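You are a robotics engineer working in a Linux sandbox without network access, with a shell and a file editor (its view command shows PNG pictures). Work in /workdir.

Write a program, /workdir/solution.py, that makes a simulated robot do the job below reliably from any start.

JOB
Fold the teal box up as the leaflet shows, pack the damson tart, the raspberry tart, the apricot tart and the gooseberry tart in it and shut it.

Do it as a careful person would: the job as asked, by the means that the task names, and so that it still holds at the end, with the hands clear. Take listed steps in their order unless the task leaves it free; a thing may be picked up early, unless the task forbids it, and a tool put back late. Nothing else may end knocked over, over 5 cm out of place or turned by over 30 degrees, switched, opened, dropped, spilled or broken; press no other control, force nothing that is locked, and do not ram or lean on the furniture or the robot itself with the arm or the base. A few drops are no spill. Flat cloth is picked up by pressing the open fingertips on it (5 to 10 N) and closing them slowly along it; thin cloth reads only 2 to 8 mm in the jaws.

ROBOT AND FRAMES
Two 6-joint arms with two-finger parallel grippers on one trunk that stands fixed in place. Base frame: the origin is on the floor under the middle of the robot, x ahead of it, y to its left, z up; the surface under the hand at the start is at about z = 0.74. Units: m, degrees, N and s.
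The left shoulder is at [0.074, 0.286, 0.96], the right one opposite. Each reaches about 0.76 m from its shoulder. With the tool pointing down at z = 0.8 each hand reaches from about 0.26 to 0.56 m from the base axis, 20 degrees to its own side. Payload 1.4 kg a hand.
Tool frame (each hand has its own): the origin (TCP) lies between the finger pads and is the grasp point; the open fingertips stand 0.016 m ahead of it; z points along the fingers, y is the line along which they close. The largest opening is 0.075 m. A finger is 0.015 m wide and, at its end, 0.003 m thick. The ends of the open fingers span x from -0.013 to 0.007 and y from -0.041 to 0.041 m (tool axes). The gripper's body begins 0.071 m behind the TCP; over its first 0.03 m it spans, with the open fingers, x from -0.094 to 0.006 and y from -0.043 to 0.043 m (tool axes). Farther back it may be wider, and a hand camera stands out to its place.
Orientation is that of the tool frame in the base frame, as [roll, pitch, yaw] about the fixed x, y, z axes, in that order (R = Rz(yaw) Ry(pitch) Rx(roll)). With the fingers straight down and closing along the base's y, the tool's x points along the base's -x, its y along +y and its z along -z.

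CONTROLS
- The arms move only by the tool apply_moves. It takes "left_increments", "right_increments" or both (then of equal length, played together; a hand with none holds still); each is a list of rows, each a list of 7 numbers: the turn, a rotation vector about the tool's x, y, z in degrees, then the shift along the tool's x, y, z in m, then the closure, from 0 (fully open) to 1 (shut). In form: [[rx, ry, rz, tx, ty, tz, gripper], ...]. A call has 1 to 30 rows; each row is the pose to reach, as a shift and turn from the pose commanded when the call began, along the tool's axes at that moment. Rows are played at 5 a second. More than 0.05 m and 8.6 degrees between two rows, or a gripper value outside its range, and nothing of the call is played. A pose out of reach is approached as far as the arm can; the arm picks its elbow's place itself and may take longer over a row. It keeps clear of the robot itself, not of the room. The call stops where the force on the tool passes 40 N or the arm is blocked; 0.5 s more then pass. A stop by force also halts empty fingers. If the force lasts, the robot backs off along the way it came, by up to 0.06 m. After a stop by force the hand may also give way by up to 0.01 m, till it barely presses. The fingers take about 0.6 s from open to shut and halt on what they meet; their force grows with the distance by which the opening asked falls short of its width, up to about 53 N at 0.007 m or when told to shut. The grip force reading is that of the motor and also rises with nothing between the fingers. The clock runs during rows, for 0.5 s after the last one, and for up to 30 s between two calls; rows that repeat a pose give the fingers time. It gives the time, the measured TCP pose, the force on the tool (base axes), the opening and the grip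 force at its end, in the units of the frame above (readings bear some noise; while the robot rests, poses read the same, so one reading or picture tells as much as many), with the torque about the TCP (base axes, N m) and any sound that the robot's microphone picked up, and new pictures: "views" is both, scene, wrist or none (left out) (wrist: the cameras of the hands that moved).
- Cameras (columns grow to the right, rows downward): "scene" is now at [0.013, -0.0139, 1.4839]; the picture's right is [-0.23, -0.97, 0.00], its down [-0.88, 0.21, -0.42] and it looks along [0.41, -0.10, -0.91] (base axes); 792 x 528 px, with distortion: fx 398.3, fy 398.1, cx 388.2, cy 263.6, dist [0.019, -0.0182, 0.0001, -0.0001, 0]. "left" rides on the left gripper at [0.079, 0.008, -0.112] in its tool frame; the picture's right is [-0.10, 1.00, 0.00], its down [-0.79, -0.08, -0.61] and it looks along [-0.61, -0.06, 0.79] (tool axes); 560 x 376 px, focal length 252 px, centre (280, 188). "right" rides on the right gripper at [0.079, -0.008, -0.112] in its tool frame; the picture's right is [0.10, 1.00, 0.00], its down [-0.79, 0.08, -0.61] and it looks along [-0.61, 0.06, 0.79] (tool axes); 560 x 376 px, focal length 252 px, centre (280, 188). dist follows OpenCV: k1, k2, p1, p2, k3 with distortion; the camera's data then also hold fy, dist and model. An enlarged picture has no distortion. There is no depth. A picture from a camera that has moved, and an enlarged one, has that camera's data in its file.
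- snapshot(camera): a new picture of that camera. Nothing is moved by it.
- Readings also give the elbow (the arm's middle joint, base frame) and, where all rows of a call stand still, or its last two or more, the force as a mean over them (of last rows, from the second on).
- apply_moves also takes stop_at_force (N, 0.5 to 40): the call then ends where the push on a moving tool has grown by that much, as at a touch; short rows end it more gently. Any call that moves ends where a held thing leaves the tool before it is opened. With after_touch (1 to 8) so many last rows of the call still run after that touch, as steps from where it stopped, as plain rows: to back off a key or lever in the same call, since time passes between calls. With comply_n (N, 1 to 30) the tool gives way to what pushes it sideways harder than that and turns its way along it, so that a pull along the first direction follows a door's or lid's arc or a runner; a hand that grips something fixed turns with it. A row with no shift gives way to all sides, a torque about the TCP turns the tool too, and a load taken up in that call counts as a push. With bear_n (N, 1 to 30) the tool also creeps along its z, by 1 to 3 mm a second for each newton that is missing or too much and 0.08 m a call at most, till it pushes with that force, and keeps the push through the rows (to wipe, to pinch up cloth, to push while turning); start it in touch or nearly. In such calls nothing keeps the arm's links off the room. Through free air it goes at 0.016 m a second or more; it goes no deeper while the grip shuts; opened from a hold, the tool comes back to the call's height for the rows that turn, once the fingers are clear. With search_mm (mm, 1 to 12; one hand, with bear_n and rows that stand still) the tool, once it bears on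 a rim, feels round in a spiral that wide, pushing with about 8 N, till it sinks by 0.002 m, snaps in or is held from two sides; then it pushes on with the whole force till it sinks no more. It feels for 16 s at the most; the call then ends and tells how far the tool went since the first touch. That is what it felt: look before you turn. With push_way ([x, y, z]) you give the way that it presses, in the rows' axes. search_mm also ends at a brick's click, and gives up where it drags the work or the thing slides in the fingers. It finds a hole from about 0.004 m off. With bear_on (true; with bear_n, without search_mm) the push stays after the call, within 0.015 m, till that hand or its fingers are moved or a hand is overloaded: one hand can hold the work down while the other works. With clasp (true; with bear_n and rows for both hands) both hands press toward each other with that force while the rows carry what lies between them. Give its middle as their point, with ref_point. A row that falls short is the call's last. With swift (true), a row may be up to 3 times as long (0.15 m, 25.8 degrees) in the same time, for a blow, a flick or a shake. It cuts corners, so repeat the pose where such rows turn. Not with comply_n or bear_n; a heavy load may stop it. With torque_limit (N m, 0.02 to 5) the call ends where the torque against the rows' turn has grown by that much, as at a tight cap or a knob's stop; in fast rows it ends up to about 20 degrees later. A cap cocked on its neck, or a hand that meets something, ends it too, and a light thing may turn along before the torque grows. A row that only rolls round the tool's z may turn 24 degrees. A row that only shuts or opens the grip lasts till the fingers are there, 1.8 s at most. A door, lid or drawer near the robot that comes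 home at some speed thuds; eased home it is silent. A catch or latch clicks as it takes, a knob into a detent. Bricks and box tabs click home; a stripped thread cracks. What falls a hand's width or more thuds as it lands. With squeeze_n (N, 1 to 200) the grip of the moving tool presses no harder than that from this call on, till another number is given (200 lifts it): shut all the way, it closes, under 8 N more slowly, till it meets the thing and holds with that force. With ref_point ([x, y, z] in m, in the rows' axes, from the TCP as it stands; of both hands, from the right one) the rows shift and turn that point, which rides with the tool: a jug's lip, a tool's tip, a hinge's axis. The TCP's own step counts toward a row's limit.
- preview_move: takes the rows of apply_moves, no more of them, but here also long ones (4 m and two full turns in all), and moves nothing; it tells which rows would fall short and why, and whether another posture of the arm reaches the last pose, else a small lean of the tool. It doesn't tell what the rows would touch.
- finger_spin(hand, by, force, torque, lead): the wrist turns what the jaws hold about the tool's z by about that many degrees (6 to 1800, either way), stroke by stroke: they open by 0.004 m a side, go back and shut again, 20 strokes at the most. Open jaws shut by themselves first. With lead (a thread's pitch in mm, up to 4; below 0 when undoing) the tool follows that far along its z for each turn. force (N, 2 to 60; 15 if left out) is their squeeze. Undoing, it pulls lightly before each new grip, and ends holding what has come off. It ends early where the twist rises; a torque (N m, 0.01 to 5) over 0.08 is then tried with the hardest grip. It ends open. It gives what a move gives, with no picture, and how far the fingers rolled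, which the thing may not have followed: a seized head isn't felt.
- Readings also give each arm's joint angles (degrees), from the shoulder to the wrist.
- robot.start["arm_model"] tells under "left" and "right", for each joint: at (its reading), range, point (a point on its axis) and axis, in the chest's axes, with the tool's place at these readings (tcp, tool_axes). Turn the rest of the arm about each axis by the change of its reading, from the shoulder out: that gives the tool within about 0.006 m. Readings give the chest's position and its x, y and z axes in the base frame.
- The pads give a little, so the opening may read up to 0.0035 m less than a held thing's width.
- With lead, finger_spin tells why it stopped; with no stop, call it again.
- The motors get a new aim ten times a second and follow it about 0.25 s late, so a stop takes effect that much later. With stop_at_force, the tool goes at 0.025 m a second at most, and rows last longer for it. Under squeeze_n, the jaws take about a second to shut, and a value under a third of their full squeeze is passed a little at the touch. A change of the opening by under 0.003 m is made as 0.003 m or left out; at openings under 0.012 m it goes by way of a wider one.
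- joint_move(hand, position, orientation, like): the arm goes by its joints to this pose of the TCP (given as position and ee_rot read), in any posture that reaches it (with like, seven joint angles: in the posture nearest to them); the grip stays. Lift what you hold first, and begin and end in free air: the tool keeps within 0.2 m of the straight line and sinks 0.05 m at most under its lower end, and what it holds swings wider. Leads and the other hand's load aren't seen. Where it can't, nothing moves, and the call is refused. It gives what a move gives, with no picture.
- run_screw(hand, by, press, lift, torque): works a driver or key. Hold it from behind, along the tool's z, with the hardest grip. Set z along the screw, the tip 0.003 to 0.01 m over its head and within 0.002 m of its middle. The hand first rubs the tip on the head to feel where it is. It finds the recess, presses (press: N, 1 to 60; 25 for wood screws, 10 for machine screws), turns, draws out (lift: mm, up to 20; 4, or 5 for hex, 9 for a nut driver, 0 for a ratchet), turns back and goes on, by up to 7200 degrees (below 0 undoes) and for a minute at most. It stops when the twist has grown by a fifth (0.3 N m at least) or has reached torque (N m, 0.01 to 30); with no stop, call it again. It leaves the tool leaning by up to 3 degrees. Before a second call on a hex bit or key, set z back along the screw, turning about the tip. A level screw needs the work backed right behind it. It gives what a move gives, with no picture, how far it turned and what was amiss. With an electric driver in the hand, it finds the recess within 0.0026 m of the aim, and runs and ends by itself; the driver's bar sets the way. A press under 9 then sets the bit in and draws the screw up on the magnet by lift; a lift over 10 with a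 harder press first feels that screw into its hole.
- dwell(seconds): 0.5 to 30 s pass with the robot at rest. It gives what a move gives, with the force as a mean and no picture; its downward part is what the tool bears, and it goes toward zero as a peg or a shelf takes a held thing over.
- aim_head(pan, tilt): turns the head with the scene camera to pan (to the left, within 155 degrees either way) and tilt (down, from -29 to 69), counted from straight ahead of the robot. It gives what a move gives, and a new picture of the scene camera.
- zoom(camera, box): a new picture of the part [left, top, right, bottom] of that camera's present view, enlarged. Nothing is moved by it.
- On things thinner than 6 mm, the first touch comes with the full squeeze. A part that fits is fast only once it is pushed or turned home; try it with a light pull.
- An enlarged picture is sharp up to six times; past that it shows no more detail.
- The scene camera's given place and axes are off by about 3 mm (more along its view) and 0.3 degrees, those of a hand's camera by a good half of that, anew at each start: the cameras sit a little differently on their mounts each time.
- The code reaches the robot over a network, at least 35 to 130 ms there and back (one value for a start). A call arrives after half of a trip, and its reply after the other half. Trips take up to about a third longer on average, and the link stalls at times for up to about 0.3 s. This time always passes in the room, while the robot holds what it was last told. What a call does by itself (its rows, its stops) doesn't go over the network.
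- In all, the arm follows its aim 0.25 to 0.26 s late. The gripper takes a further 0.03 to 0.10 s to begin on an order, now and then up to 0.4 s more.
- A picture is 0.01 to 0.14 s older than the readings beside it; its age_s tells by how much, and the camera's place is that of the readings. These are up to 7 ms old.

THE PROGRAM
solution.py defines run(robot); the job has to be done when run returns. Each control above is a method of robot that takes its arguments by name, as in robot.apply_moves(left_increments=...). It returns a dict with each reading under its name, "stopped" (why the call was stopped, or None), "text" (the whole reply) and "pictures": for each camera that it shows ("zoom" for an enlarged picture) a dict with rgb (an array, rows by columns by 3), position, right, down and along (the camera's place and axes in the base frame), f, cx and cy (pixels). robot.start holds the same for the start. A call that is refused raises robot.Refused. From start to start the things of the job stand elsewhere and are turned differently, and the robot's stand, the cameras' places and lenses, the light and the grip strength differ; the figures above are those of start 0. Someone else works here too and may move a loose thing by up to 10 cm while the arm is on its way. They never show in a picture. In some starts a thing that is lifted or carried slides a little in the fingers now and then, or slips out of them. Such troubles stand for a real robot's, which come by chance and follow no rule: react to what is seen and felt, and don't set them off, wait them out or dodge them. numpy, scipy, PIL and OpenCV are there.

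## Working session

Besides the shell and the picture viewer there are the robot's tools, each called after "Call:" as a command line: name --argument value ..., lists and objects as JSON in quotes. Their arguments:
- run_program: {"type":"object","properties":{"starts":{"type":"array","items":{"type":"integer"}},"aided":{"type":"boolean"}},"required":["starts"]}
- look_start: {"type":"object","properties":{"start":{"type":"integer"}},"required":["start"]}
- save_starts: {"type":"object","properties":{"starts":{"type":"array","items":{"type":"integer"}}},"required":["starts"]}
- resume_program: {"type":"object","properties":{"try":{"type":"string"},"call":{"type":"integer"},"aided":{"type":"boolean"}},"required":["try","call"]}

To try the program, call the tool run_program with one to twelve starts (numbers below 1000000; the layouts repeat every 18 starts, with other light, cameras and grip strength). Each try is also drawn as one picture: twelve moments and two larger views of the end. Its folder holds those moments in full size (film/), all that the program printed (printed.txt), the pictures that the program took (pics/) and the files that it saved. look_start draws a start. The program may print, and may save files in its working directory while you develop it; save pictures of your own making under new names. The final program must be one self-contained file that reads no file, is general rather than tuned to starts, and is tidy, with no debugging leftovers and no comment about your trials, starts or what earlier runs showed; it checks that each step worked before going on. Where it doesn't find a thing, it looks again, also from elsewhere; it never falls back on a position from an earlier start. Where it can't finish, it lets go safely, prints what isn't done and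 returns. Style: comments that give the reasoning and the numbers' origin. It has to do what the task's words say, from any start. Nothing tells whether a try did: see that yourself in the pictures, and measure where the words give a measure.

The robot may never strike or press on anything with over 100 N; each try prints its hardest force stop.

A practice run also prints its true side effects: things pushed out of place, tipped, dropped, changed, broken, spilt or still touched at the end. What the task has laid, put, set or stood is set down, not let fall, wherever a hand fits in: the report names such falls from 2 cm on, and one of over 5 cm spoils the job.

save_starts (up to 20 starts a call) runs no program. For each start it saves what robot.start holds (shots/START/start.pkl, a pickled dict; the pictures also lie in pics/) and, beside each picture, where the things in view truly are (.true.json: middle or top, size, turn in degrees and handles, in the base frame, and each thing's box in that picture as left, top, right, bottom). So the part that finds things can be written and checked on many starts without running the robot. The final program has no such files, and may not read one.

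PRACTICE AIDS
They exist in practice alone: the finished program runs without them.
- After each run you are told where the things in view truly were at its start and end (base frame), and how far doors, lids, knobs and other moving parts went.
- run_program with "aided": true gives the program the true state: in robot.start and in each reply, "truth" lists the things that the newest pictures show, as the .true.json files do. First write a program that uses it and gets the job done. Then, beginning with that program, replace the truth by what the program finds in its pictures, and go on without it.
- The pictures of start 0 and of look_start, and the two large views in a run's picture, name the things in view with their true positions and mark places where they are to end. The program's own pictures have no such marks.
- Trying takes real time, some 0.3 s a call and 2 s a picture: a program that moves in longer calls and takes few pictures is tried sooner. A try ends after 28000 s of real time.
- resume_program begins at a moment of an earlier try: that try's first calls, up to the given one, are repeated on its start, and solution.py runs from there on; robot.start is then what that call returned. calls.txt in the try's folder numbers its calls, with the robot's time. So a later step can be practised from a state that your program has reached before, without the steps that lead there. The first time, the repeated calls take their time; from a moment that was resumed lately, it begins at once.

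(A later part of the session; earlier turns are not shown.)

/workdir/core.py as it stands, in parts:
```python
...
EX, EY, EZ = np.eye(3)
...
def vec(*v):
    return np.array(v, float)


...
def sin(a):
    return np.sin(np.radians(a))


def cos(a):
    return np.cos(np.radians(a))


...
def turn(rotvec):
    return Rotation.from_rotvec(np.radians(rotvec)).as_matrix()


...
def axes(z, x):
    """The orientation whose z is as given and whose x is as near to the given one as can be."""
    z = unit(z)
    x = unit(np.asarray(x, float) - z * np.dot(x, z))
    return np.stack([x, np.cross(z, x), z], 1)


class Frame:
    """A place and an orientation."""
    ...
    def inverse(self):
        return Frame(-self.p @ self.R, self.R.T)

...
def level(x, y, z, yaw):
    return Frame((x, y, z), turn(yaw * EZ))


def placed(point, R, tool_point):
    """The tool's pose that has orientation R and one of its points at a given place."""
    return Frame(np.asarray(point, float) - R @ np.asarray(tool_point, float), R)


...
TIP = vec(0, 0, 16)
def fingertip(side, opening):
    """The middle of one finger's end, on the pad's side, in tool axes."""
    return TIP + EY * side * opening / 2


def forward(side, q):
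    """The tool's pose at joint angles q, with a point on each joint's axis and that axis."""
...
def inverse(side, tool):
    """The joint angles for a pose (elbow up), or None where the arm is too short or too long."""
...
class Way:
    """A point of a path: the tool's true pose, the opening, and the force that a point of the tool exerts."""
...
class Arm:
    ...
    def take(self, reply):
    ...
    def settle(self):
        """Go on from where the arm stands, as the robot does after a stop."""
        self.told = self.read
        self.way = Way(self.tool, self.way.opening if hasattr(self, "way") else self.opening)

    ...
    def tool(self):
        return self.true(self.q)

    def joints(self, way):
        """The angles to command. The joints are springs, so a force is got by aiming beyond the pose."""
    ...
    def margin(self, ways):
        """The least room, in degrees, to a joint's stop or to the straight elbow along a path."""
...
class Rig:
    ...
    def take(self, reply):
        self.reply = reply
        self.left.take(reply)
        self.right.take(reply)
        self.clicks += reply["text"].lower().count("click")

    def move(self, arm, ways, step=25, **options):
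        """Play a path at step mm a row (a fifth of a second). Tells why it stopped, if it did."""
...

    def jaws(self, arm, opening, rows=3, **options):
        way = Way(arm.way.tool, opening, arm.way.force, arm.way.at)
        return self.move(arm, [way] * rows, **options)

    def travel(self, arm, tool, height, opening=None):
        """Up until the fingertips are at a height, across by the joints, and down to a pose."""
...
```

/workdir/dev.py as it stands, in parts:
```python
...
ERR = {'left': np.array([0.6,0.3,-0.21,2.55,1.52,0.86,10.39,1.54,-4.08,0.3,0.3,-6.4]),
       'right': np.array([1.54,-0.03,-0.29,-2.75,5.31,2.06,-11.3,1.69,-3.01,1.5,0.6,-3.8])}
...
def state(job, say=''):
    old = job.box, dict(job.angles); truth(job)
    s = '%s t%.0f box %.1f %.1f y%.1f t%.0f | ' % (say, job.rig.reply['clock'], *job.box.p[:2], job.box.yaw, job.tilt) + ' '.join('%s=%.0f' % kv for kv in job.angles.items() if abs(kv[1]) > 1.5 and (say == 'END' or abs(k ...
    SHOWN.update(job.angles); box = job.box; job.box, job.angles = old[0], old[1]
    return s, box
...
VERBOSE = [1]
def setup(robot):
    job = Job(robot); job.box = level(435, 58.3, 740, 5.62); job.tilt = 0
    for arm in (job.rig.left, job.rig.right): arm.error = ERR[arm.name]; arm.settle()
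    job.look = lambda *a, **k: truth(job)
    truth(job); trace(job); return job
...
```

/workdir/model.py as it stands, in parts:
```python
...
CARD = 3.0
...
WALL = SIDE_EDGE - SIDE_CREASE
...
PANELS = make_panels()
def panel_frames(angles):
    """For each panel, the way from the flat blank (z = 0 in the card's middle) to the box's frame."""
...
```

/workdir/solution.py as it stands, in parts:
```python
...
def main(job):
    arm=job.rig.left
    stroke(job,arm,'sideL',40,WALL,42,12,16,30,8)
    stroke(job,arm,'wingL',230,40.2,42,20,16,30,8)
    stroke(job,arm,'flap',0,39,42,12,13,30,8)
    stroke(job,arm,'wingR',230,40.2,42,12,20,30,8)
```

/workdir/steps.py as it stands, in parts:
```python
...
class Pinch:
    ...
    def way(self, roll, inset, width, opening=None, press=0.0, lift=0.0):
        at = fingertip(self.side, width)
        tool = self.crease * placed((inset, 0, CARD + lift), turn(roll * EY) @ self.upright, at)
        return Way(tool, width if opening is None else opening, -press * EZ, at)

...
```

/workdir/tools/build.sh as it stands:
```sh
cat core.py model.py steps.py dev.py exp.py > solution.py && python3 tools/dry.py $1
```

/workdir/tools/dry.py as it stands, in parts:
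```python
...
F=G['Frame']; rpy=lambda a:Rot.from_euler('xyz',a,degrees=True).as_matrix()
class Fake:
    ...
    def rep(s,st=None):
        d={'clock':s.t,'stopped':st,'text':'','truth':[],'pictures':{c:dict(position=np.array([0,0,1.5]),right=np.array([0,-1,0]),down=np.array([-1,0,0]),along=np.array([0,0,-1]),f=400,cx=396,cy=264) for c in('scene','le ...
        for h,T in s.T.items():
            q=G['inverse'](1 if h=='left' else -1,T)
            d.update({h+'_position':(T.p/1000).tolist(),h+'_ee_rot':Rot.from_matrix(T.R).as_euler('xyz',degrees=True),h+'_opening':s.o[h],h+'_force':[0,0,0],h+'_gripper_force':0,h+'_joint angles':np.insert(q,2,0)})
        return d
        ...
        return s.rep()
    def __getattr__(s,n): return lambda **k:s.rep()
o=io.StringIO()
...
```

Call:
resume_program --try "003_start2" --call 2 --aided true

```text
start 2: the program ran to its end; ended at 86 s after 28 calls; force stops 0; side effects: none; picture: runs/030_start2/film.png
truly, at the start (base frame, m): teal box middle [0.435, 0.058, 0.741], turned 6.0 degrees; damson tart middle [0.435, -0.321, 0.761], turned -39.0 degrees; teal box inside top [0.435, 0.06, 0.743], turned 6.0 degrees; raspberry tart middle [0.501, -0.374, 0.761], turned -16.0 degrees; apricot tart middle [0.492, -0.251, 0.761], turned 7.0 degrees; gooseberry tart middle [0.557, -0.304, 0.761], turned 30.0 degrees; teal box left side middle [0.33, 0.048, 0.741], turned to 0.0 degrees (shut 90.0, open 0.0); teal box left front ear middle [0.341, -0.064, 0.741], turned to -0.0 degrees (shut 90.0, open 0.0); teal box left back ear middle [0.319, 0.158, 0.741], turned to 0.0 degrees (shut 90.0, open 0.0); teal box front wall middle [0.446, -0.052, 0.741], turned to -0.0 degrees (shut 90.0, open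 0.0); teal box back wall middle [0.424, 0.169, 0.741], turned to -0.0 degrees (shut 90.0, open 0.0); cooling board middle [0.496, -0.312, 0.746], turned -39.0 degrees; teal box wall top middle [0.448, -0.079, 0.741], turned to -0.0 degrees (shut 90.0, open 0.0); teal box inner wall middle [0.451, -0.106, 0.741], turned to 0.0 degrees (shut 90.0, open 0.0); teal box left lid wing middle [0.319, 0.268, 0.741], turned to 0.0 degrees (shut 90.0, open 0.0); teal box right side middle [0.54, 0.069, 0.741], turned to 0.0 degrees (shut 90.0, open 0.0)
truly, at the end (base frame, m): teal box middle [0.435, 0.06, 0.742], turned 6.0 degrees; damson tart middle [0.435, -0.321, 0.761], turned -39.0 degrees; teal box inside top [0.435, 0.061, 0.743], turned 6.0 degrees; raspberry tart middle [0.501, -0.374, 0.761], turned -16.0 degrees; apricot tart middle [0.492, -0.251, 0.761], turned 7.0 degrees; gooseberry tart middle [0.557, -0.304, 0.761], turned 30.0 degrees; teal box right lid wing middle [0.509, 0.287, 0.746], turned to 14.4 degrees (shut 90.0, open 0.0); teal box lid middle [0.414, 0.275, 0.741], turned to 0.0 degrees (shut 90.0, open 0.0); teal box right back ear middle [0.53, 0.18, 0.742], turned to 0.0 degrees (shut 90.0, open 0.0); teal box lid flap middle [0.405, 0.374, 0.748], turned to 18.1 degrees (shut 90.0, open 0.0); teal box back wall middle [0.425, 0.17, 0.742], turned to -0.0 degrees (shut 90.0, open 0.0); teal box left lid wing middle [0.319, 0.269, 0.746], turned to 14.5 degrees (shut 90.0, open 0.0); teal box left back ear middle [0.32, 0.159, 0.748], turned to 0.0 degrees (shut 90.0, open 0.0); teal box right side middle [0.54, 0.07, 0.742], turned to 0.0 degrees (shut 90.0, open 0.0); box leaflet middle [0.793, 0.223, 0.873], turned -96.0 degrees; teal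 box left side middle [0.331, 0.05, 0.748], turned to 14.9 degrees (shut 90.0, open 0.0)
truly, parts that move: teal box left side turns from 90 (shut) to 0 (open) degrees: 0 at the start, 0 to 38.3 on the way, 14.9 at the end; teal box left front ear turns from 90 (shut) to 0 (open) degrees: -0 at the start, -0 to -0 on the way, 0 at the end; teal box left back ear turns from 90 (shut) to 0 (open) degrees: 0 at the start, 0 to 0 on the way, 0 at the end; teal box front wall turns from 90 (shut) to 0 (open) degrees: -0 at the start, -0 to 0.1 on the way, 0.1 at the end; teal box back wall turns from 90 (shut) to 0 (open) degrees: -0 at the start, -0.1 to 0.1 on the way, -0 at the end; teal box wall top turns from 90 (shut) to 0 (open) degrees: -0 at the start, -0 to -0 on the way, -0 at the end; teal box inner wall turns from 90 (shut) to 0 (open) degrees: 0 at the start, 0 to 0 on the way, 0 at the end; teal box left lid wing turns from 90 (shut) to 0 (open) degrees: 0 at the start, 0 to 37.3 on the way, 14.5 at the end
 1. -3.] o67.2 g0  
stroke:l t54 box 435.3 59.4 y5.2 t0 |  | at [ -2.1 287.    0.4] e [-2.4  2.1 -2.6] F [ 5.  1. 30.] o57.6 g9  
stroke:l t60 box 435.3 59.4 y5.2 t0 |  | at [ -2.3 287.    0.3] e [-2.6  2.1 -2.7] F [ 4.  1. 31.] o57.6 g8  
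stroke:l t62 box 435.3 59.5 y5.2 t0 | flap=44 | at [ -2.7 279.8   0.3] e [-2.8 -5.  -2.7] F [ 2.  1. 30.] o51.8 g9  
stroke:l t66 box 435.3 59.5 y5.2 t0 | flap=18 | at [  0.9 282.3  34.9] e [ 0.6 -2.5  1.9] F [ 1. -1. -3.] o57.9 g0  
stroke:l t73 box 436.0 59.6 y5.1 t0 |  | at [ 61.5 231.3  -2.4] e [-2.   1.1 -5.4] F [-0. -1. 29.] o50.9 g7  
stroke:l t79 box 436.0 59.6 y5.1 t0 |  | at [ 61.5 231.3  -2.2] e [-1.9  1.1 -5.2] F [ 2. -0. 29.] o50.6 g16  
stroke:l t81 box 435.7 59.7 y5.2 t0 | wingR=37 | at [ 57.3 230.8  -5.6] e [-7.1  0.8 -8.6] F [-0. -0. 24.] o42.6 g6  
stroke:l t86 box 435.2 59.6 y5.5 t0 | wingR=14 | at [ 66.1 226.7  34.9] e [ 0.1 -2.9  1.9] F [-1. -1. -2.] o59.8 g0  
END t86 box 435.2 59.6 y5.5 t0 | flap=18 wingR=14 sideL=15 wingL=14
```

```bash
cd /workdir && d=$(ls -d runs/*/ | tail -1); grep -v '^$' $d/printed.txt
```

```text
stroke:l t14 box 433.9 58.0 y5.5 t0 |  | at [-74.8  39.7  -1.3] e [-6.4 -0.3 -4.3] F [ 3. -2. 30.] o60.5 g11  
stroke:l t20 box 433.7 58.0 y5.5 t0 |  | at [-74.9  39.6  -1.4] e [-6.6 -0.4 -4.4] F [ 2. -3. 29.] o60.5 g10  
stroke:l t22 box 434.8 58.0 y5.5 t0 | sideL=38 | at [-70.1  39.8   0.3] e [-0.7 -0.4 -2.7] F [ 3. -4. 25.] o51.5 g6  
stroke:l t25 box 435.6 58.2 y5.5 t0 | sideL=15 | at [-70.2  36.6  35.4] e [-0.  -3.4  2.4] F [ 3. -2. -2.] o67.2 g0  
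stroke:l t34 box 435.1 58.3 y5.6 t0 |  | at [-67.1 226.7  -0.1] e [-11.4  -3.3  -3.1] F [-1. -0. 28.] o60.5 g0  
stroke:l t39 box 434.7 57.9 y5.5 t0 |  | at [-65.7 227.2  -0.3] e [-9.9 -3.  -3.3] F [ 2. -1. 28.] o56.6 g11  
stroke:l t42 box 435.1 57.9 y5.6 t0 | wingL=37 | at [-59.  226.5   1.1] e [-3.3 -3.8 -1.9] F [-0. -1. 25.] o47.7 g6  
stroke:l t45 box 435.3 58.3 y5.2 t0 | wingL=14 | at [-57.4 226.2  34.6] e [ 0.4 -3.3  1.6] F [ 0.  1. -3.] o67.2 g0  
stroke:l t54 box 435.3 59.4 y5.2 t0 |  | at [ -2.1 287.    0.4] e [-2.4  2.1 -2.6] F [ 5.  1. 30.] o57.6 g9  
stroke:l t60 box 435.3 59.4 y5.2 t0 |  | at [ -2.3 287.    0.3] e [-2.6  2.1 -2.7] F [ 4.  1. 31.] o57.6 g8  
stroke:l t62 box 435.3 59.5 y5.2 t0 | flap=44 | at [ -2.7 279.8   0.3] e [-2.8 -5.  -2.7] F [ 2.  1. 30.] o51.8 g9  
stroke:l t66 box 435.3 59.5 y5.2 t0 | flap=18 | at [  0.9 282.3  34.9] e [ 0.6 -2.5  1.9] F [ 1. -1. -3.] o57.9 g0  
stroke:l t73 box 436.0 59.6 y5.1 t0 |  | at [ 61.5 231.3  -2.4] e [-2.   1.1 -5.4] F [-0. -1. 29.] o50.9 g7  
stroke:l t79 box 436.0 59.6 y5.1 t0 |  | at [ 61.5 231.3  -2.2] e [-1.9  1.1 -5.2] F [ 2. -0. 29.] o50.6 g16  
stroke:l t81 box 435.7 59.7 y5.2 t0 | wingR=37 | at [ 57.3 230.8  -5.6] e [-7.1  0.8 -8.6] F [-0. -0. 24.] o42.6 g6  
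stroke:l t86 box 435.2 59.6 y5.5 t0 | wingR=14 | at [ 66.1 226.7  34.9] e [ 0.1 -2.9  1.9] F [-1. -1. -2.] o59.8 g0  
END t86 box 435.2 59.6 y5.5 t0 | flap=18 wingR=14 sideL=15 wingL=14
```

```bash
cd /workdir
python3 - <<'E'
s=open('/workdir/core.py').read()
s=s.replace('''    def jaws(self''','''    def sync(self, arm):
        """Rows count from the pose that the robot was told last; only a move by the joints names it outright."""
        told = forward(arm.side, arm.joints(arm.way))[0]
        angles = Rotation.from_matrix(told.R).as_euler("xyz", degrees=True)
        self.take(self.robot.joint_move(hand=arm.name, position=(told.p / 1000).tolist(), orientation=angles.tolist(),
                                        like=np.insert(arm.q, 2, 0).tolist()))
        arm.told = told

    def jaws(self''')
open('/workdir/core.py','w').write(s)
s=open('/workdir/dev.py').read()
s=s.replace("arm.error = ERR[arm.name]; arm.settle()","arm.error = ERR[arm.name]; arm.settle(); job.rig.sync(arm)")
open('/workdir/dev.py','w').write(s)
s=open('/workdir/tools/dry.py').read()
s=s.replace("    def __getattr__","    def joint_move(s,**k): s.T[k['hand']]=F(np.array(k['position'])*1000,rpy(k['orientation'])); return s.rep()\n    def __getattr__")
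open('/workdir/tools/dry.py','w').write(s)
E
cp exp.py exp_pinch.py
cat > exp.py <<'E'
def crease(job,name,along):
    job.look()
    parent,point,axis,_=PANELS[name]
    ax=vec(*axis,0); inward=np.cross(ax,EZ)
    return job.box*panel_frames(job.angles)[parent]*Frame(vec(*point,0)+along*np.abs(ax),np.stack([inward,ax,EZ],1))
def face(C,angle,tilt,length,depth,flip,opening,squeeze=False,press=0,gap=0):
    # outer pad on the panel's edge at that depth; tool at elevation tilt
    R=turn(tilt*EY)@axes(EX,flip*EY)
    outer=1 if (R@EY)@(turn(tilt*EY)@EZ)<0 else -1
    edge=turn(angle*EY)@vec(-length,0,-CARD/2)
    at=fingertip(outer,opening+2*gap)-depth*EZ+vec(0,-outer*2*gap,0)
    return Way(C*placed(edge,R,at),0 if squeeze else opening,-press*EZ,TIP)
def twist(job,arm,name,along,L,end,lean,hold=0):
    rig=job.rig; C=crease(job,name,along); start=job.angles[name]; tilt=max(90-lean,start)
    depth=min(25,(L*sin(start)-2.5)/sin(tilt)); dl=tilt-start
    w=depth*np.tan(np.radians(dl))+3/cos(dl)
    def path(flip): return [face(C,a,max(a,tilt),L,depth,flip,depth*np.tan(np.radians(max(tilt-a,0)))+3,True,6) for a in np.linspace(start,end,12)]
    flip=max((1,-1),key=lambda f:arm.margin(path(f)))
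    a=face(C,start,tilt,L,depth,flip,w+16); a.tool=a.tool+C.R@vec(-8,0,0)
    VERBOSE[0]=0
    rig.travel(arm,a.tool+(-30*a.tool.R[:,2]),810,w+16)
    rig.move(arm,[a],step=8,squeeze_n=40)
    VERBOSE[0]=1
    b=face(C,start,tilt,L,depth,flip,w)
    rig.move(arm,[b,b],step=4)
    rig.jaws(arm,0,2)
    P=path(flip)
    rig.move(arm,P[1:5],step=15)
    rig.move(arm,P[5:],step=15)
    if hold: rig.take(rig.robot.dwell(seconds=hold))
    rig.move(arm,[face(C,a,a,L,depth,flip,3,True,0) for a in (end-10,end-20)],step=15)
    rig.jaws(arm,40,2)
    rig.move(arm,[Way(arm.way.tool+(-45*arm.way.tool.R[:,2]))])
def main(job):
    arm=job.rig.left
    job.angles['sideL']=job.angles['sideL'] or 15
    twist(job,arm,'sideL',40,WALL,75,35)
    twist(job,arm,'sideL',40,WALL,105,35)
    twist(job,arm,'sideL',40,WALL,105,25,hold=10)
    twist(job,arm,'sideL',40,WALL,130,10)
E
sh tools/build.sh; tail -3 runs/030_start2/calls.txt
```

```text
#MARGIN left -7.5 [ 29.3  78.4  35.8  95.5  67.3 -63.1]
#MARGIN left 1.9 [ 30.4  69.1  50.7  86.1  68.8 -60. ]
END t58 box 435.0 58.3 y5.6 t0 | sideL=15
28 80.9 s apply_moves
29 83.9 s apply_moves
30 85.5 s apply_moves
```

```bash
cd /workdir && sed -i "s/'sideL',40/'sideL',70/" exp.py && sh tools/build.sh
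```

```text
#MARGIN left -1.2 [ 26.3  71.5  49.9  89.2  68.9 -65.7]
END t58 box 435.0 58.3 y5.6 t0 | sideL=15
```

Call:
resume_program --try "030_start2" --call 30 --aided true

```text
start 2: the program ran to its end; ended at 169 s after 41 calls; force stops 0; side effects: none; picture: runs/031_start2/film.png
truly, at the start (base frame, m): teal box middle [0.435, 0.058, 0.741], turned 6.0 degrees; damson tart middle [0.435, -0.321, 0.761], turned -39.0 degrees; teal box inside top [0.435, 0.06, 0.743], turned 6.0 degrees; raspberry tart middle [0.501, -0.374, 0.761], turned -16.0 degrees; apricot tart middle [0.492, -0.251, 0.761], turned 7.0 degrees; gooseberry tart middle [0.557, -0.304, 0.761], turned 30.0 degrees; teal box left side middle [0.33, 0.048, 0.741], turned to 0.0 degrees (shut 90.0, open 0.0); teal box left front ear middle [0.341, -0.064, 0.741], turned to -0.0 degrees (shut 90.0, open 0.0); teal box left back ear middle [0.319, 0.158, 0.741], turned to 0.0 degrees (shut 90.0, open 0.0); teal box front wall middle [0.446, -0.052, 0.741], turned to -0.0 degrees (shut 90.0, open 0.0); teal box back wall middle [0.424, 0.169, 0.741], turned to -0.0 degrees (shut 90.0, open 0.0); cooling board middle [0.496, -0.312, 0.746], turned -39.0 degrees; teal box wall top middle [0.448, -0.079, 0.741], turned to -0.0 degrees (shut 90.0, open 0.0); teal box inner wall middle [0.451, -0.106, 0.741], turned to 0.0 degrees (shut 90.0, open 0.0); teal box left lid wing middle [0.319, 0.268, 0.741], turned to 0.0 degrees (shut 90.0, open 0.0); teal box right side middle [0.54, 0.069, 0.741], turned to 0.0 degrees (shut 90.0, open 0.0)
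truly, at the end (base frame, m): teal box middle [0.46, 0.053, 0.742], turned -1.0 degrees; damson tart middle [0.435, -0.321, 0.761], turned -39.0 degrees; teal box inside top [0.46, 0.055, 0.743], turned -1.0 degrees; raspberry tart middle [0.501, -0.374, 0.761], turned -16.0 degrees; apricot tart middle [0.492, -0.251, 0.761], turned 7.0 degrees; gooseberry tart middle [0.557, -0.304, 0.761], turned 30.0 degrees; teal box left back ear middle [0.371, 0.165, 0.764], turned to -0.2 degrees (shut 90.0, open 0.0); teal box left side middle [0.369, 0.055, 0.764], turned to 68.0 degrees (shut 90.0, open 0.0); teal box back wall middle [0.461, 0.164, 0.742], turned to -0.1 degrees (shut 90.0, open 0.0); teal box left lid wing middle [0.368, 0.274, 0.746], turned to 14.5 degrees (shut 90.0, open 0.0); teal box lid middle [0.463, 0.27, 0.741], turned to 0.1 degrees (shut 90.0, open 0.0); teal box left front ear middle [0.367, -0.058, 0.764], turned to -0.1 degrees (shut 90.0, open 0.0); teal box right back ear middle [0.567, 0.162, 0.742], turned to 1.1 degrees (shut 90.0, open 0.0); teal box right side middle [0.565, 0.052, 0.742], turned to 0.5 degrees (shut 90.0, open 0.0); teal box front wall middle [0.458, -0.057, 0.742], turned to 0.2 degrees (shut 90.0, open 0.0); teal box wall top middle [0.458, -0.085, 0.742], turned to -0.0 degrees (shut 90.0, open 0.0)
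truly, parts that move: teal box left side turns from 90 (shut) to 0 (open) degrees: 0 at the start, 0 to 127.8 on the way, 68 at the end; teal box left front ear turns from 90 (shut) to 0 (open) degrees: -0 at the start, -0.1 to -0 on the way, -0.1 at the end; teal box left back ear turns from 90 (shut) to 0 (open) degrees: 0 at the start, -0.2 to 2.6 on the way, -0.2 at the end; teal box front wall turns from 90 (shut) to 0 (open) degrees: -0 at the start, -0 to 0.5 on the way, 0.2 at the end; teal box back wall turns from 90 (shut) to 0 (open) degrees: -0 at the start, -0.7 to 1.3 on the way, -0.1 at the end; teal box wall top turns from 90 (shut) to 0 (open) degrees: -0 at the start, -0 to -0 on the way, -0 at the end; teal box inner wall turns from 90 (shut) to 0 (open) degrees: 0 at the start, 0 to 0 on the way, 0 at the end; teal box left lid wing turns from 90 (shut) to 0 (open) degrees: 0 at the start, 0 to 37.3 on the way, 14.5 at the end
59.5 y4.1 t0 |  | at [-91.   69.8  67.9] e [-1.6  0.1 -1.6] F [ 1.  0. -3.] o40.3 g0  
twist:l t158 box 452.1 58.8 y3.8 t0 | sideL=66 bearL=3 | at [-93.5  67.3  20.2] e [ 1.5 -2.8  1. ] F [-3.  2.  3.] o9.9 g2  
twist:l t159 box 444.5 52.2 y0.3 t0 | sideL=79 | at [-87.1  66.2  21.6] e [ 4.3 -4.6  2.4] F [ 2. -2.  2.] o2.2 g37  
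twist:l t161 box 444.4 53.3 y-0.6 t0 | sideL=86 | at [-83.6  68.5  22. ] e [-4.3 -0.8 -2.6] F [-6.  2.  4.] o2.2 g37  
twist:l t165 box 461.8 48.9 y0.0 t0 | sideL=128 | at [-68.8  70.   15.3] e [10.7 -5.7 -4. ] F [-18.   5.  13.] o2.6 g39  
twist:l t166 box 452.2 53.6 y-0.1 t1 | sideL=109 | at [-75.7  67.3  23.6] e [ 1.3 -3.   0.3] F [ 7. -2. -3.] o2.2 g37  
twist:l t167 box 458.3 53.5 y-1.0 t0 | sideL=73 | at [-84.9  67.1  23.3] e [-0.7 -2.1 -0. ] F [ 3.  0. -2.] o40.3 g0  
twist:l t168 box 459.7 53.3 y-0.9 t0 | sideL=68 | at [-72.   65.4  67.3] e [-2.  -5.5  1.7] F [-6.  1.  0.] o40.3 g0  
END t168 box 459.7 53.3 y-0.9 t0 | flap=18 wingR=14 sideL=68 wingL=14
```

```bash
cd /workdir && d=$(ls -d runs/*/ | tail -1); grep -v '^$' $d/printed.txt
```

```text
twist:l t100 box 438.4 59.4 y5.3 t0 | flap=18 wingR=14 sideL=14 wingL=14 | at [-120.2   71.4    8.7] e [-1.   1.4  2.1] F [-2.  2.  5.] o13.8 g2  
twist:l t101 box 446.0 61.0 y5.7 t0 | sideL=26 | at [-119.7   71.1   15.8] e [6.7 1.2 9.2] F [-4. -3.  5.] o7.7 g32  
twist:l t102 box 444.3 59.6 y5.0 t0 | sideL=38 | at [-117.    69.2   23.4] e [ 3.9 -0.4  2.1] F [2. 0. 1.] o5.1 g35  
twist:l t104 box 442.1 58.6 y4.9 t0 | sideL=71 | at [-95.6  71.8  37.1] e [2.8 1.3 0.7] F [-1. -1.  4.] o2.6 g34  
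twist:l t106 box 440.7 58.4 y5.0 t0 | sideL=54 | at [-107.3   71.1   32.8] e [1.  0.5 1.7] F [1. 0. 3.] o2.2 g34  
twist:l t107 box 443.5 58.4 y4.8 t0 | sideL=34 | at [-111.5   71.7   31.9] e [-0.2  1.2  0.8] F [ 1. -1. -2.] o40.3 g0  
twist:l t108 box 443.5 58.4 y4.8 t0 |  | at [-136.7   69.    67.6] e [ 0.4 -1.2 -0.3] F [ 2. -3. -2.] o40.3 g0  
twist:l t112 box 443.3 58.4 y4.7 t0 | sideL=38 | at [-102.2   69.6   12.1] e [ 0.4 -0.3  1.8] F [-0. -0.  1.] o10.9 g3  
twist:l t114 box 442.8 57.4 y4.3 t0 | sideL=52 | at [-96.9  68.8  16.3] e [ 5.6 -1.4  6. ] F [-0.  2.  3.] o2.2 g36  
twist:l t116 box 441.6 57.0 y3.9 t1 | sideL=59 | at [-94.5  68.7  18. ] e [-2.2 -1.1 -3.6] F [ 0. -1. -0.] o2.2 g37  
twist:l t119 box 445.6 56.4 y5.0 t1 | sideL=104 | at [-77.1  72.   20.3] e [ 0.  -0.5 -3.7] F [-5.  2.  4.] o2.2 g37  
twist:l t120 box 445.1 58.7 y4.5 t1 | sideL=83 | at [-84.1  69.3  24.7] e [ 1.4 -0.2  0.1] F [ 3. -3. -3.] o2.2 g37  
twist:l t122 box 452.0 59.6 y4.3 t0 | sideL=52 | at [-91.5  68.2  24.5] e [ 1.2 -0.4 -0.1] F [ 2. -1. -1.] o40.3 g0  
twist:l t123 box 452.0 59.5 y4.3 t0 |  | at [-97.3  68.8  67.4] e [-0.6 -0.  -2.1] F [ 0. -0. -3.] o40.3 g0  
twist:l t128 box 452.0 59.6 y4.3 t0 |  | at [-97.9  70.6  17.7] e [0.1 0.8 0.3] F [ 1. -2. -3.] o9.0 g2  
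twist:l t130 box 450.3 58.6 y4.0 t0 | sideL=64 | at [-92.4  70.5  19.8] e [4.3 0.2 2.4] F [-1.  2.  3.] o2.2 g37  
twist:l t131 box 450.3 58.7 y4.0 t1 | sideL=70 | at [-90.   70.9  20.2] e [-2.3  0.8 -3.2] F [-4.  2.  6.] o2.2 g37  
twist:l t133 box 452.9 58.3 y4.2 t0 | sideL=104 | at [-76.9  72.   21.2] e [-0.5  0.9 -2.7] F [-7.  4.  3.] o2.2 g36  
twist:l t145 box 452.8 59.2 y4.2 t1 | sideL=84 | at [-84.2  70.1  24.3] e [ 0.2 -0.1 -0.3] F [ 3. -4. -2.] o2.2 g37  
twist:l t147 box 453.7 59.5 y4.1 t0 | sideL=61 | at [-86.4  70.5  23.9] e [-0.9  0.7 -0.7] F [ 2. -2. -1.] o40.3 g0  
twist:l t148 box 453.7 59.5 y4.1 t0 |  | at [-91.   69.8  67.9] e [-1.6  0.1 -1.6] F [ 1.  0. -3.] o40.3 g0  
twist:l t158 box 452.1 58.8 y3.8 t0 | sideL=66 bearL=3 | at [-93.5  67.3  20.2] e [ 1.5 -2.8  1. ] F [-3.  2.  3.] o9.9 g2  
twist:l t159 box 444.5 52.2 y0.3 t0 | sideL=79 | at [-87.1  66.2  21.6] e [ 4.3 -4.6  2.4] F [ 2. -2.  2.] o2.2 g37  
twist:l t161 box 444.4 53.3 y-0.6 t0 | sideL=86 | at [-83.6  68.5  22. ] e [-4.3 -0.8 -2.6] F [-6.  2.  4.] o2.2 g37  
twist:l t165 box 461.8 48.9 y0.0 t0 | sideL=128 | at [-68.8  70.   15.3] e [10.7 -5.7 -4. ] F [-18.   5.  13.] o2.6 g39  
twist:l t166 box 452.2 53.6 y-0.1 t1 | sideL=109 | at [-75.7  67.3  23.6] e [ 1.3 -3.   0.3] F [ 7. -2. -3.] o2.2 g37  
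twist:l t167 box 458.3 53.5 y-1.0 t0 | sideL=73 | at [-84.9  67.1  23.3] e [-0.7 -2.1 -0. ] F [ 3.  0. -2.] o40.3 g0  
twist:l t168 box 459.7 53.3 y-0.9 t0 | sideL=68 | at [-72.   65.4  67.3] e [-2.  -5.5  1.7] F [-6.  1.  0.] o40.3 g0  
END t168 box 459.7 53.3 y-0.9 t0 | flap=18 wingR=14 sideL=68 wingL=14
```

```bash
cd /workdir
python3 - <<'E'
s=open('/workdir/exp.py').read()
s=s[:s.index('def main')]
s=s.replace("def twist(job,arm,name,along,L,end,lean,hold=0):","def twist(job,arm,name,along,L,end,lean,hold=0,goal=None):")
s=s.replace("""    VERBOSE[0]=1
    b=face""","    b=face")
s=s.replace("""    P=path(flip)
""","""    if goal is not None:
        C=goal*job.box.inverse()*C
        rig.move(arm,[face(C,tilt,tilt,L,depth,flip,3,True,0)],step=15)
    P=path(flip)
""")
s=s.replace("""    rig.move(arm,P[5:],step=15)
    if hold: rig.take(rig.robot.dwell(seconds=hold))
""","""    VERBOSE[0]=1
    rig.move(arm,P[5:],step=15)
    VERBOSE[0]=0
    for i in range(hold):
        rig.take(rig.robot.dwell(seconds=20)); print(state(job)[0],rig.reply['left_wrist_torque'],rig.reply['left_force'])
""")
s=s.replace("for a in (end-10,end-20)]","for a in (end-10,end-20,end-30)]").replace("rig.jaws(arm,40,2)","rig.jaws(arm,50,2); VERBOSE[0]=1")
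s+='''
def main(job):
    arm=job.rig.left
    job.angles['sideL']=job.angles['sideL'] or 68
    twist(job,arm,'sideL',50,WALL,110,20,1,level(380,170,740,0))
    if not job.rig.reply['truth']: job.box=level(380,170,740,0)
    twist(job,arm,'sideL',50,WALL,110,10,2)
    twist(job,arm,'sideL',50,WALL,110,10,4)
    twist(job,arm,'sideL',50,WALL,145,0,0)
    twist(job,arm,'sideL',50,WALL,145,0,1)
'''
open('/workdir/exp.py','w').write(s)
s=open('/workdir/tools/dry.py').read()
s=s.replace("h+'_force':[0,0,0],","h+'_force':[0,0,0],h+'_wrist_torque':[0,0,0],")
open('/workdir/tools/dry.py','w').write(s)
E
sh tools/build.sh; tail -1 runs/031_start2/calls.txt
```

```text
END t78 box 380.0 170.0 y0.0 t0 | sideL=68
71 168.5 s apply_moves
```

Call:
resume_program --try "031_start2" --call 71 --aided true

```text
start 2: the program ran to its end; ended at 426 s after 57 calls; force stops 2, the hardest at 48 N; side effects: none; picture: runs/032_start2/film.png
truly, at the start (base frame, m): teal box middle [0.435, 0.058, 0.741], turned 6.0 degrees; damson tart middle [0.435, -0.321, 0.761], turned -39.0 degrees; teal box inside top [0.435, 0.06, 0.743], turned 6.0 degrees; raspberry tart middle [0.501, -0.374, 0.761], turned -16.0 degrees; apricot tart middle [0.492, -0.251, 0.761], turned 7.0 degrees; gooseberry tart middle [0.557, -0.304, 0.761], turned 30.0 degrees; teal box left side middle [0.33, 0.048, 0.741], turned to 0.0 degrees (shut 90.0, open 0.0); teal box left front ear middle [0.341, -0.064, 0.741], turned to -0.0 degrees (shut 90.0, open 0.0); teal box left back ear middle [0.319, 0.158, 0.741], turned to 0.0 degrees (shut 90.0, open 0.0); teal box front wall middle [0.446, -0.052, 0.741], turned to -0.0 degrees (shut 90.0, open 0.0); teal box back wall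 middle [0.424, 0.169, 0.741], turned to -0.0 degrees (shut 90.0, open 0.0); cooling board middle [0.496, -0.312, 0.746], turned -39.0 degrees; teal box wall top middle [0.448, -0.079, 0.741], turned to -0.0 degrees (shut 90.0, open 0.0); teal box inner wall middle [0.451, -0.106, 0.741], turned to 0.0 degrees (shut 90.0, open 0.0); teal box left lid wing middle [0.319, 0.268, 0.741], turned to 0.0 degrees (shut 90.0, open 0.0); teal box right side middle [0.54, 0.069, 0.741], turned to 0.0 degrees (shut 90.0, open 0.0)
truly, at the end (base frame, m): teal box middle [0.386, 0.17, 0.742], turned -1.0 degrees; damson tart middle [0.435, -0.321, 0.761], turned -39.0 degrees; teal box inside top [0.386, 0.172, 0.743], turned -1.0 degrees; raspberry tart middle [0.501, -0.374, 0.761], turned -16.0 degrees; apricot tart middle [0.492, -0.251, 0.761], turned 7.0 degrees; gooseberry tart middle [0.557, -0.304, 0.761], turned 30.0 degrees; teal box left side middle [0.301, 0.171, 0.765], turned to 83.0 degrees (shut 90.0, open 0.0); teal box left back ear middle [0.302, 0.281, 0.765], turned to -1.1 degrees (shut 90.0, open 0.0); teal box back wall middle [0.387, 0.281, 0.742], turned to -0.0 degrees (shut 90.0, open 0.0); teal box left front ear middle [0.299, 0.058, 0.765], turned to -1.1 degrees (shut 90.0, open 0.0); teal box right side middle [0.491, 0.169, 0.742], turned to 0.4 degrees (shut 90.0, open 0.0); teal box right back ear middle [0.492, 0.279, 0.742], turned to 0.9 degrees (shut 90.0, open 0.0); teal box front wall middle [0.384, 0.059, 0.742], turned to 0.0 degrees (shut 90.0, open 0.0); teal box lid middle [0.388, 0.386, 0.741], turned to 0.0 degrees (shut 90.0, open 0.0); teal box left lid wing middle [0.293, 0.39, 0.746], turned to 14.5 degrees (shut 90.0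, open 0.0); teal box wall top middle [0.384, 0.032, 0.741], turned to 0.0 degrees (shut 90.0, open 0.0)
truly, parts that move: teal box left side turns from 90 (shut) to 0 (open) degrees: 0 at the start, 0 to 140.5 on the way, 83 at the end; teal box left front ear turns from 90 (shut) to 0 (open) degrees: -0 at the start, -8.1 to -0 on the way, -1.1 at the end; teal box left back ear turns from 90 (shut) to 0 (open) degrees: 0 at the start, -8.3 to 2.6 on the way, -1.1 at the end; teal box front wall turns from 90 (shut) to 0 (open) degrees: -0 at the start, -0 to 0.8 on the way, 0 at the end; teal box back wall turns from 90 (shut) to 0 (open) degrees: -0 at the start, -0.8 to 1.3 on the way, -0 at the end; teal box wall top turns from 90 (shut) to 0 (open) degrees: -0 at the start, -0 to -0 on the way, 0 at the end; teal box inner wall turns from 90 (shut) to 0 (open) degrees: 0 at the start, 0 to 0 on the way, 0 at the end; teal box left lid wing turns from 90 (shut) to 0 (open) degrees: 0 at the start, 0 to 14.5 on the way, 14.5 at the end
379.2 170.3 y-0.2 t0 |  [0.06, 0.0, 0.02] [-3.2, -0.3, 4.4]
 t362 box 379.2 170.3 y-0.2 t0 |  [0.08, 0.03, 0.05] [-2.7, -0.3, 3.8]
twist:l t367 box 381.2 170.0 y-0.2 t0 | sideL=68 | at [-92.4  49.2  69.3] e [ 1.1 -1.2  0.6] F [ 1.  0. -4.] o50.2 g0  
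twist:l t383 box 388.3 167.3 y-1.4 t1 | sideL=140 fearL=-8 bearL=-8 | at [-66.2  51.4  14.1] e [0. 0. 0.] F [3. 0. 3.] o2.2 g38 stopped in row 14 (left hand): the force on the tool passed  
twist:l t387 box 386.1 168.8 y-0.6 t0 | sideL=76 | at [-61.1  50.3  62. ] e [-3.1 -0.4 -1.3] F [-0.  0. -2.] o50.6 g0  
twist:l t401 box 391.3 167.3 y-0.7 t1 | sideL=140 fearL=-8 bearL=-8 | at [-64.1  51.7  15.4] e [0. 0. 0.] F [-4.  1.  5.] o2.6 g39 stopped in row 14 (left hand): the force on the tool passed  
 t421 box 388.9 167.3 y-1.3 t1 |  [0.09, -0.53, 0.08] [-3.4, 1.1, 3.5]
twist:l t426 box 385.5 169.8 y-0.6 t0 | sideL=83 | at [-55.9  50.6  63.4] e [-3.8  1.7  0.1] F [-4. -0.  1.] o49.6 g0  
END t426 box 385.5 169.8 y-0.6 t0 | sideL=83 wingL=14
```

```bash
cd /workdir && d=$(ls -d runs/*/ | tail -1); grep -v '^$' $d/printed.txt
```

```text
twist:l t191 box 381.8 169.0 y-0.4 t0 | sideL=109 wingL=14 | at [-74.6  51.6  22.8] e [ 1.1  1.1 -0.5] F [-3.  1.  6.] o2.2 g37  
 t212 box 381.8 168.9 y-0.4 t0 |  [0.11, -0.09, -0.01] [-0.9, 0.0, 5.0]
twist:l t216 box 380.5 169.7 y-0.4 t0 | sideL=68 | at [-96.   49.7  69.5] e [-1.8  0.1  0.9] F [ 2. -1. -2.] o49.9 g0  
twist:l t225 box 381.5 168.0 y-0.1 t1 | sideL=109 | at [-75.1  51.7  21.1] e [-0.7 -0.4 -2.2] F [-3. -0.  3.] o2.2 g37  
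 t246 box 381.6 168.0 y-0.2 t1 |  [0.12, -0.04, 0.06] [-3.2, 0.0, 3.3]
 t266 box 381.8 168.0 y-0.1 t1 |  [0.13, -0.02, 0.03] [-3.4, 0.0, 4.3]
twist:l t271 box 380.8 169.9 y-0.4 t0 | sideL=68 | at [-93.5  50.2  70. ] e [0.1 0.3 1.3] F [ 2.  1. -3.] o50.6 g0  
twist:l t280 box 379.0 170.3 y-0.3 t0 | sideL=110 | at [-73.9  51.4  22.3] e [-2.2  1.6 -1. ] F [-5.  1.  4.] o2.2 g37  
 t300 box 379.2 170.3 y-0.2 t0 |  [0.11, 0.03, 0.05] [-3.7, -0.8, 4.7]
 t321 box 379.2 170.3 y-0.2 t0 |  [0.1, 0.02, 0.03] [-3.2, -0.3, 3.9]
 t341 box 379.2 170.3 y-0.2 t0 |  [0.06, 0.0, 0.02] [-3.2, -0.3, 4.4]
 t362 box 379.2 170.3 y-0.2 t0 |  [0.08, 0.03, 0.05] [-2.7, -0.3, 3.8]
twist:l t367 box 381.2 170.0 y-0.2 t0 | sideL=68 | at [-92.4  49.2  69.3] e [ 1.1 -1.2  0.6] F [ 1.  0. -4.] o50.2 g0  
twist:l t383 box 388.3 167.3 y-1.4 t1 | sideL=140 fearL=-8 bearL=-8 | at [-66.2  51.4  14.1] e [0. 0. 0.] F [3. 0. 3.] o2.2 g38 stopped in row 14 (left hand): the force on the tool passed  
twist:l t387 box 386.1 168.8 y-0.6 t0 | sideL=76 | at [-61.1  50.3  62. ] e [-3.1 -0.4 -1.3] F [-0.  0. -2.] o50.6 g0  
twist:l t401 box 391.3 167.3 y-0.7 t1 | sideL=140 fearL=-8 bearL=-8 | at [-64.1  51.7  15.4] e [0. 0. 0.] F [-4.  1.  5.] o2.6 g39 stopped in row 14 (left hand): the force on the tool passed  
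 t421 box 388.9 167.3 y-1.3 t1 |  [0.09, -0.53, 0.08] [-3.4, 1.1, 3.5]
twist:l t426 box 385.5 169.8 y-0.6 t0 | sideL=83 | at [-55.9  50.6  63.4] e [-3.8  1.7  0.1] F [-4. -0.  1.] o49.6 g0  
END t426 box 385.5 169.8 y-0.6 t0 | sideL=83 wingL=14
```

```bash
cd /workdir
python3 - <<'E'
s=open('/workdir/exp.py').read()
s=s[:s.index('def main')]
s=s.replace("""    for i in range(hold):
        rig.take(rig.robot.dwell(seconds=20)); print(state(job)[0],rig.reply['left_wrist_torque'],rig.reply['left_force'])
""","""    for n in hold or []:
        rig.jaws(arm,0,5,squeeze_n=n); print(n,state(job)[0],arm.opening,arm.grip,rig.reply['left_wrist_torque'],rig.reply['left_force'])
    rig.jaws(arm,0,2,squeeze_n=40)
""")
s+='''
def main(job):
    arm=job.rig.left
    if not job.rig.reply['truth']: job.box=level(380,170,740,0); job.angles['wingR']=14.5
    twist(job,arm,'wingR',230,40.2,90,25,[40,40])
    twist(job,arm,'wingR',230,40.2,120,20,[40,40,20,12,8,5,3])
    twist(job,arm,'wingR',230,40.2,152,10,[40,40,40])
'''
open('/workdir/exp.py','w').write(s)
E
sh tools/build.sh; tail -1 runs/032_start2/calls.txt
```

```text
END t0 box 380.0 170.0 y0.0 t0 | wingR=14Traceback (most recent call last):
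  File "<string>", line 496, in run
  File "<string>", line 543, in main
  File "<string>", line 519, in twist
  File "<string>", line 291, in travel
Failed: a pose is out of the left arm's reach

END t0 box 380.0 170.0 y0.0 t0 | wingR=14
128 425.9 s apply_moves
```

```bash
cd /workdir && python3 - <<'E'
s=open('/workdir/exp.py').read()
s=s.replace("'wingR',230,40.2","'flap',0,39").replace("job.angles['wingR']=14.5","job.angles['flap']=18").replace("job.box=level(380,170,740,0)","job.box=level(385.5,169.8,740,-0.6)").replace("if not job.rig.reply['truth']: job.box","job.box")
open('/workdir/exp.py','w').write(s)
E
sh tools/build.sh; grep -o "'[a-z ]*':'[a-zLR]*'" dev.py | head -20 | tr '\n' ' '
```

```text
END t65 box 385.5 169.8 y-0.6 t0 | flap=18
'left side':'sideL' 'right side':'sideR' 'left front ear':'fearL' 'right front ear':'fearR' 'left back ear':'bearL' 'right back ear':'bearR' 'front wall':'front' 'wall top':'top' 'inner wall':'inner' 'back wall':'back' 'lid':'lid' 'lid flap':'flap' 'left lid wing':'wingL' 'right lid wing':'wingR' 
```

Call:
resume_program --try "032_start2" --call 128 --aided true

```text
start 2: the program ran to its end; ended at 501 s after 44 calls; force stops 2, the hardest at 48 N; side effects: none; picture: runs/033_start2/film.png
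truly, at the start (base frame, m): teal box middle [0.435, 0.058, 0.741], turned 6.0 degrees; damson tart middle [0.435, -0.321, 0.761], turned -39.0 degrees; teal box inside top [0.435, 0.06, 0.743], turned 6.0 degrees; raspberry tart middle [0.501, -0.374, 0.761], turned -16.0 degrees; apricot tart middle [0.492, -0.251, 0.761], turned 7.0 degrees; gooseberry tart middle [0.557, -0.304, 0.761], turned 30.0 degrees; teal box left side middle [0.33, 0.048, 0.741], turned to 0.0 degrees (shut 90.0, open 0.0); teal box left front ear middle [0.341, -0.064, 0.741], turned to -0.0 degrees (shut 90.0, open 0.0); teal box left back ear middle [0.319, 0.158, 0.741], turned to 0.0 degrees (shut 90.0, open 0.0); teal box front wall middle [0.446, -0.052, 0.741], turned to -0.0 degrees (shut 90.0, open 0.0); teal box back wall middle [0.424, 0.169, 0.741], turned to -0.0 degrees (shut 90.0, open 0.0); cooling board middle [0.496, -0.312, 0.746], turned -39.0 degrees; teal box wall top middle [0.448, -0.079, 0.741], turned to -0.0 degrees (shut 90.0, open 0.0); teal box inner wall middle [0.451, -0.106, 0.741], turned to 0.0 degrees (shut 90.0, open 0.0); teal box left lid wing middle [0.319, 0.268, 0.741], turned to 0.0 degrees (shut 90.0, open 0.0); teal box right side middle [0.54, 0.069, 0.741], turned to 0.0 degrees (shut 90.0, open 0.0)
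truly, at the end (base frame, m): teal box middle [0.384, 0.151, 0.742], turned 0.0 degrees; damson tart middle [0.435, -0.321, 0.761], turned -39.0 degrees; teal box inside top [0.384, 0.153, 0.743], turned 0.0 degrees; raspberry tart middle [0.501, -0.374, 0.761], turned -16.0 degrees; apricot tart middle [0.492, -0.251, 0.761], turned 7.0 degrees; gooseberry tart middle [0.557, -0.304, 0.761], turned 30.0 degrees; teal box lid flap middle [0.386, 0.45, 0.761], turned to 87.3 degrees (shut 90.0, open 0.0); teal box lid middle [0.385, 0.367, 0.741], turned to 0.0 degrees (shut 90.0, open 0.0); teal box left lid wing middle [0.29, 0.371, 0.746], turned to 14.5 degrees (shut 90.0, open 0.0); teal box right lid wing middle [0.48, 0.37, 0.746], turned to 14.4 degrees (shut 90.0, open 0.0); teal box back wall middle [0.385, 0.262, 0.742], turned to -0.0 degrees (shut 90.0, open 0.0); teal box left back ear middle [0.3, 0.262, 0.765], turned to -1.1 degrees (shut 90.0, open 0.0); teal box right back ear middle [0.49, 0.261, 0.742], turned to 0.9 degrees (shut 90.0, open 0.0); teal box left side middle [0.299, 0.152, 0.765], turned to 82.9 degrees (shut 90.0, open 0.0); teal box right side middle [0.489, 0.15, 0.742], turned to 0.4 degrees (shut 90.0, open 0.0); teal box front wall middle [0.383, 0.04, 0.742], turned to -0.0 degrees (shut 90.0, open 0.0)
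truly, parts that move: teal box left side turns from 90 (shut) to 0 (open) degrees: 0 at the start, 0 to 140.5 on the way, 82.9 at the end; teal box left front ear turns from 90 (shut) to 0 (open) degrees: -0 at the start, -8.1 to -0 on the way, -1.1 at the end; teal box left back ear turns from 90 (shut) to 0 (open) degrees: 0 at the start, -8.3 to 0 on the way, -1.1 at the end; teal box front wall turns from 90 (shut) to 0 (open) degrees: -0 at the start, -0 to 0.8 on the way, -0 at the end; teal box back wall turns from 90 (shut) to 0 (open) degrees: -0 at the start, -0.8 to 1.1 on the way, -0 at the end; teal box wall top turns from 90 (shut) to 0 (open) degrees: -0 at the start, -0 to -0 on the way, 0 at the end; teal box inner wall turns from 90 (shut) to 0 (open) degrees: 0 at the start, 0 to 0 on the way, 0 at the end; teal box left lid wing turns from 90 (shut) to 0 (open) degrees: 0 at the start, 0 to 14.5 on the way, 14.5 at the end
 box 383.4 153.9 y-0.4 t0 |  2.6 13.0 [-0.04, 0.09, 0.0] [3.0, -0.4, 4.3]
8  t470 box 383.4 153.9 y-0.4 t0 |  2.9 6.9 [-0.07, 0.02, 0.02] [3.1, 0.0, 3.9]
5  t472 box 383.4 153.9 y-0.4 t0 |  2.9 6.8 [-0.06, -0.03, -0.03] [2.6, 0.4, 3.6]
3  t474 box 383.4 154.1 y-0.4 t0 |  2.9 6.3 [-0.08, -0.02, 0.05] [2.2, -0.3, 4.2]
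twist:l t479 box 383.7 156.7 y-0.5 t0 | flap=70 | at [  0.8 302.4  59.1] e [ 0.   0.2 -1.4] F [ 4.  3. -3.] o49.6 g0  
twist:l t490 box 385.5 153.7 y-0.1 t0 | flap=148 | at [  0.4 286.6   4.5] e [ 0.5 -2.  -3.5] F [ 0.  2. 13.] o2.6 g39  
40  t492 box 385.5 153.7 y-0.1 t0 |  2.6 39.0 [-0.73, 0.12, 0.43] [-1.1, 0.2, 12.9]
40  t494 box 385.5 153.7 y-0.1 t0 |  2.6 38.6 [-0.73, 0.14, 0.38] [-1.1, 1.6, 13.3]
40  t495 box 385.5 153.7 y-0.1 t0 |  2.6 39.5 [-0.73, 0.08, 0.37] [-0.4, 1.4, 12.9]
twist:l t501 box 383.7 150.9 y-0.4 t0 | flap=87 | at [  0.  274.7  49.8] e [-0.   2.2 -1.7] F [ 0.  0. -3.] o50.2 g0  
END t501 box 383.7 150.9 y-0.4 t0 | flap=87 wingR=14 sideL=83 wingL=14
```

```bash
cd /workdir && d=$(ls -d runs/*/ | tail -1); grep -v '^$' $d/printed.txt
```

```text
twist:l t443 box 384.7 160.4 y-0.3 t0 | flap=87 wingR=14 sideL=83 wingL=14 | at [  1.  303.7  30.5] e [-1.6 -3.8  0.6] F [ 4.  2. 13.] o2.2 g36  
40  t444 box 384.7 160.4 y-0.3 t0 |  2.2 35.4 [-0.15, -0.07, 0.01] [2.5, 0.8, 13.6]
40  t446 box 384.7 160.4 y-0.3 t0 |  2.2 35.8 [-0.14, -0.05, -0.04] [2.0, 1.7, 13.7]
twist:l t451 box 385.1 161.0 y-0.3 t0 | flap=48 | at [  4.1 341.8  64.5] e [ 1.9 -1.8 -0.6] F [-3. -3. -2.] o50.2 g0  
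twist:l t462 box 382.1 154.5 y-0.6 t0 | flap=118 | at [  1.3 294.7   9.1] e [-0.2 -2.8 -4.6] F [0. 1. 4.] o2.2 g36  
40  t464 box 382.1 154.5 y-0.6 t0 |  2.2 36.3 [-0.01, 0.11, -0.07] [0.7, 1.2, 3.8]
40  t466 box 382.1 154.5 y-0.6 t0 |  2.2 36.1 [0.02, 0.14, -0.09] [0.3, 0.8, 3.4]
20  t467 box 383.4 153.9 y-0.4 t0 |  2.6 19.3 [-0.05, -0.07, -0.02] [-4.0, 0.2, 4.9]
12  t469 box 383.4 153.9 y-0.4 t0 |  2.6 13.0 [-0.04, 0.09, 0.0] [3.0, -0.4, 4.3]
8  t470 box 383.4 153.9 y-0.4 t0 |  2.9 6.9 [-0.07, 0.02, 0.02] [3.1, 0.0, 3.9]
5  t472 box 383.4 153.9 y-0.4 t0 |  2.9 6.8 [-0.06, -0.03, -0.03] [2.6, 0.4, 3.6]
3  t474 box 383.4 154.1 y-0.4 t0 |  2.9 6.3 [-0.08, -0.02, 0.05] [2.2, -0.3, 4.2]
twist:l t479 box 383.7 156.7 y-0.5 t0 | flap=70 | at [  0.8 302.4  59.1] e [ 0.   0.2 -1.4] F [ 4.  3. -3.] o49.6 g0  
twist:l t490 box 385.5 153.7 y-0.1 t0 | flap=148 | at [  0.4 286.6   4.5] e [ 0.5 -2.  -3.5] F [ 0.  2. 13.] o2.6 g39  
40  t492 box 385.5 153.7 y-0.1 t0 |  2.6 39.0 [-0.73, 0.12, 0.43] [-1.1, 0.2, 12.9]
40  t494 box 385.5 153.7 y-0.1 t0 |  2.6 38.6 [-0.73, 0.14, 0.38] [-1.1, 1.6, 13.3]
40  t495 box 385.5 153.7 y-0.1 t0 |  2.6 39.5 [-0.73, 0.08, 0.37] [-0.4, 1.4, 12.9]
twist:l t501 box 383.7 150.9 y-0.4 t0 | flap=87 | at [  0.  274.7  49.8] e [-0.   2.2 -1.7] F [ 0.  0. -3.] o50.2 g0  
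END t501 box 383.7 150.9 y-0.4 t0 | flap=87 wingR=14 sideL=83 wingL=14
```

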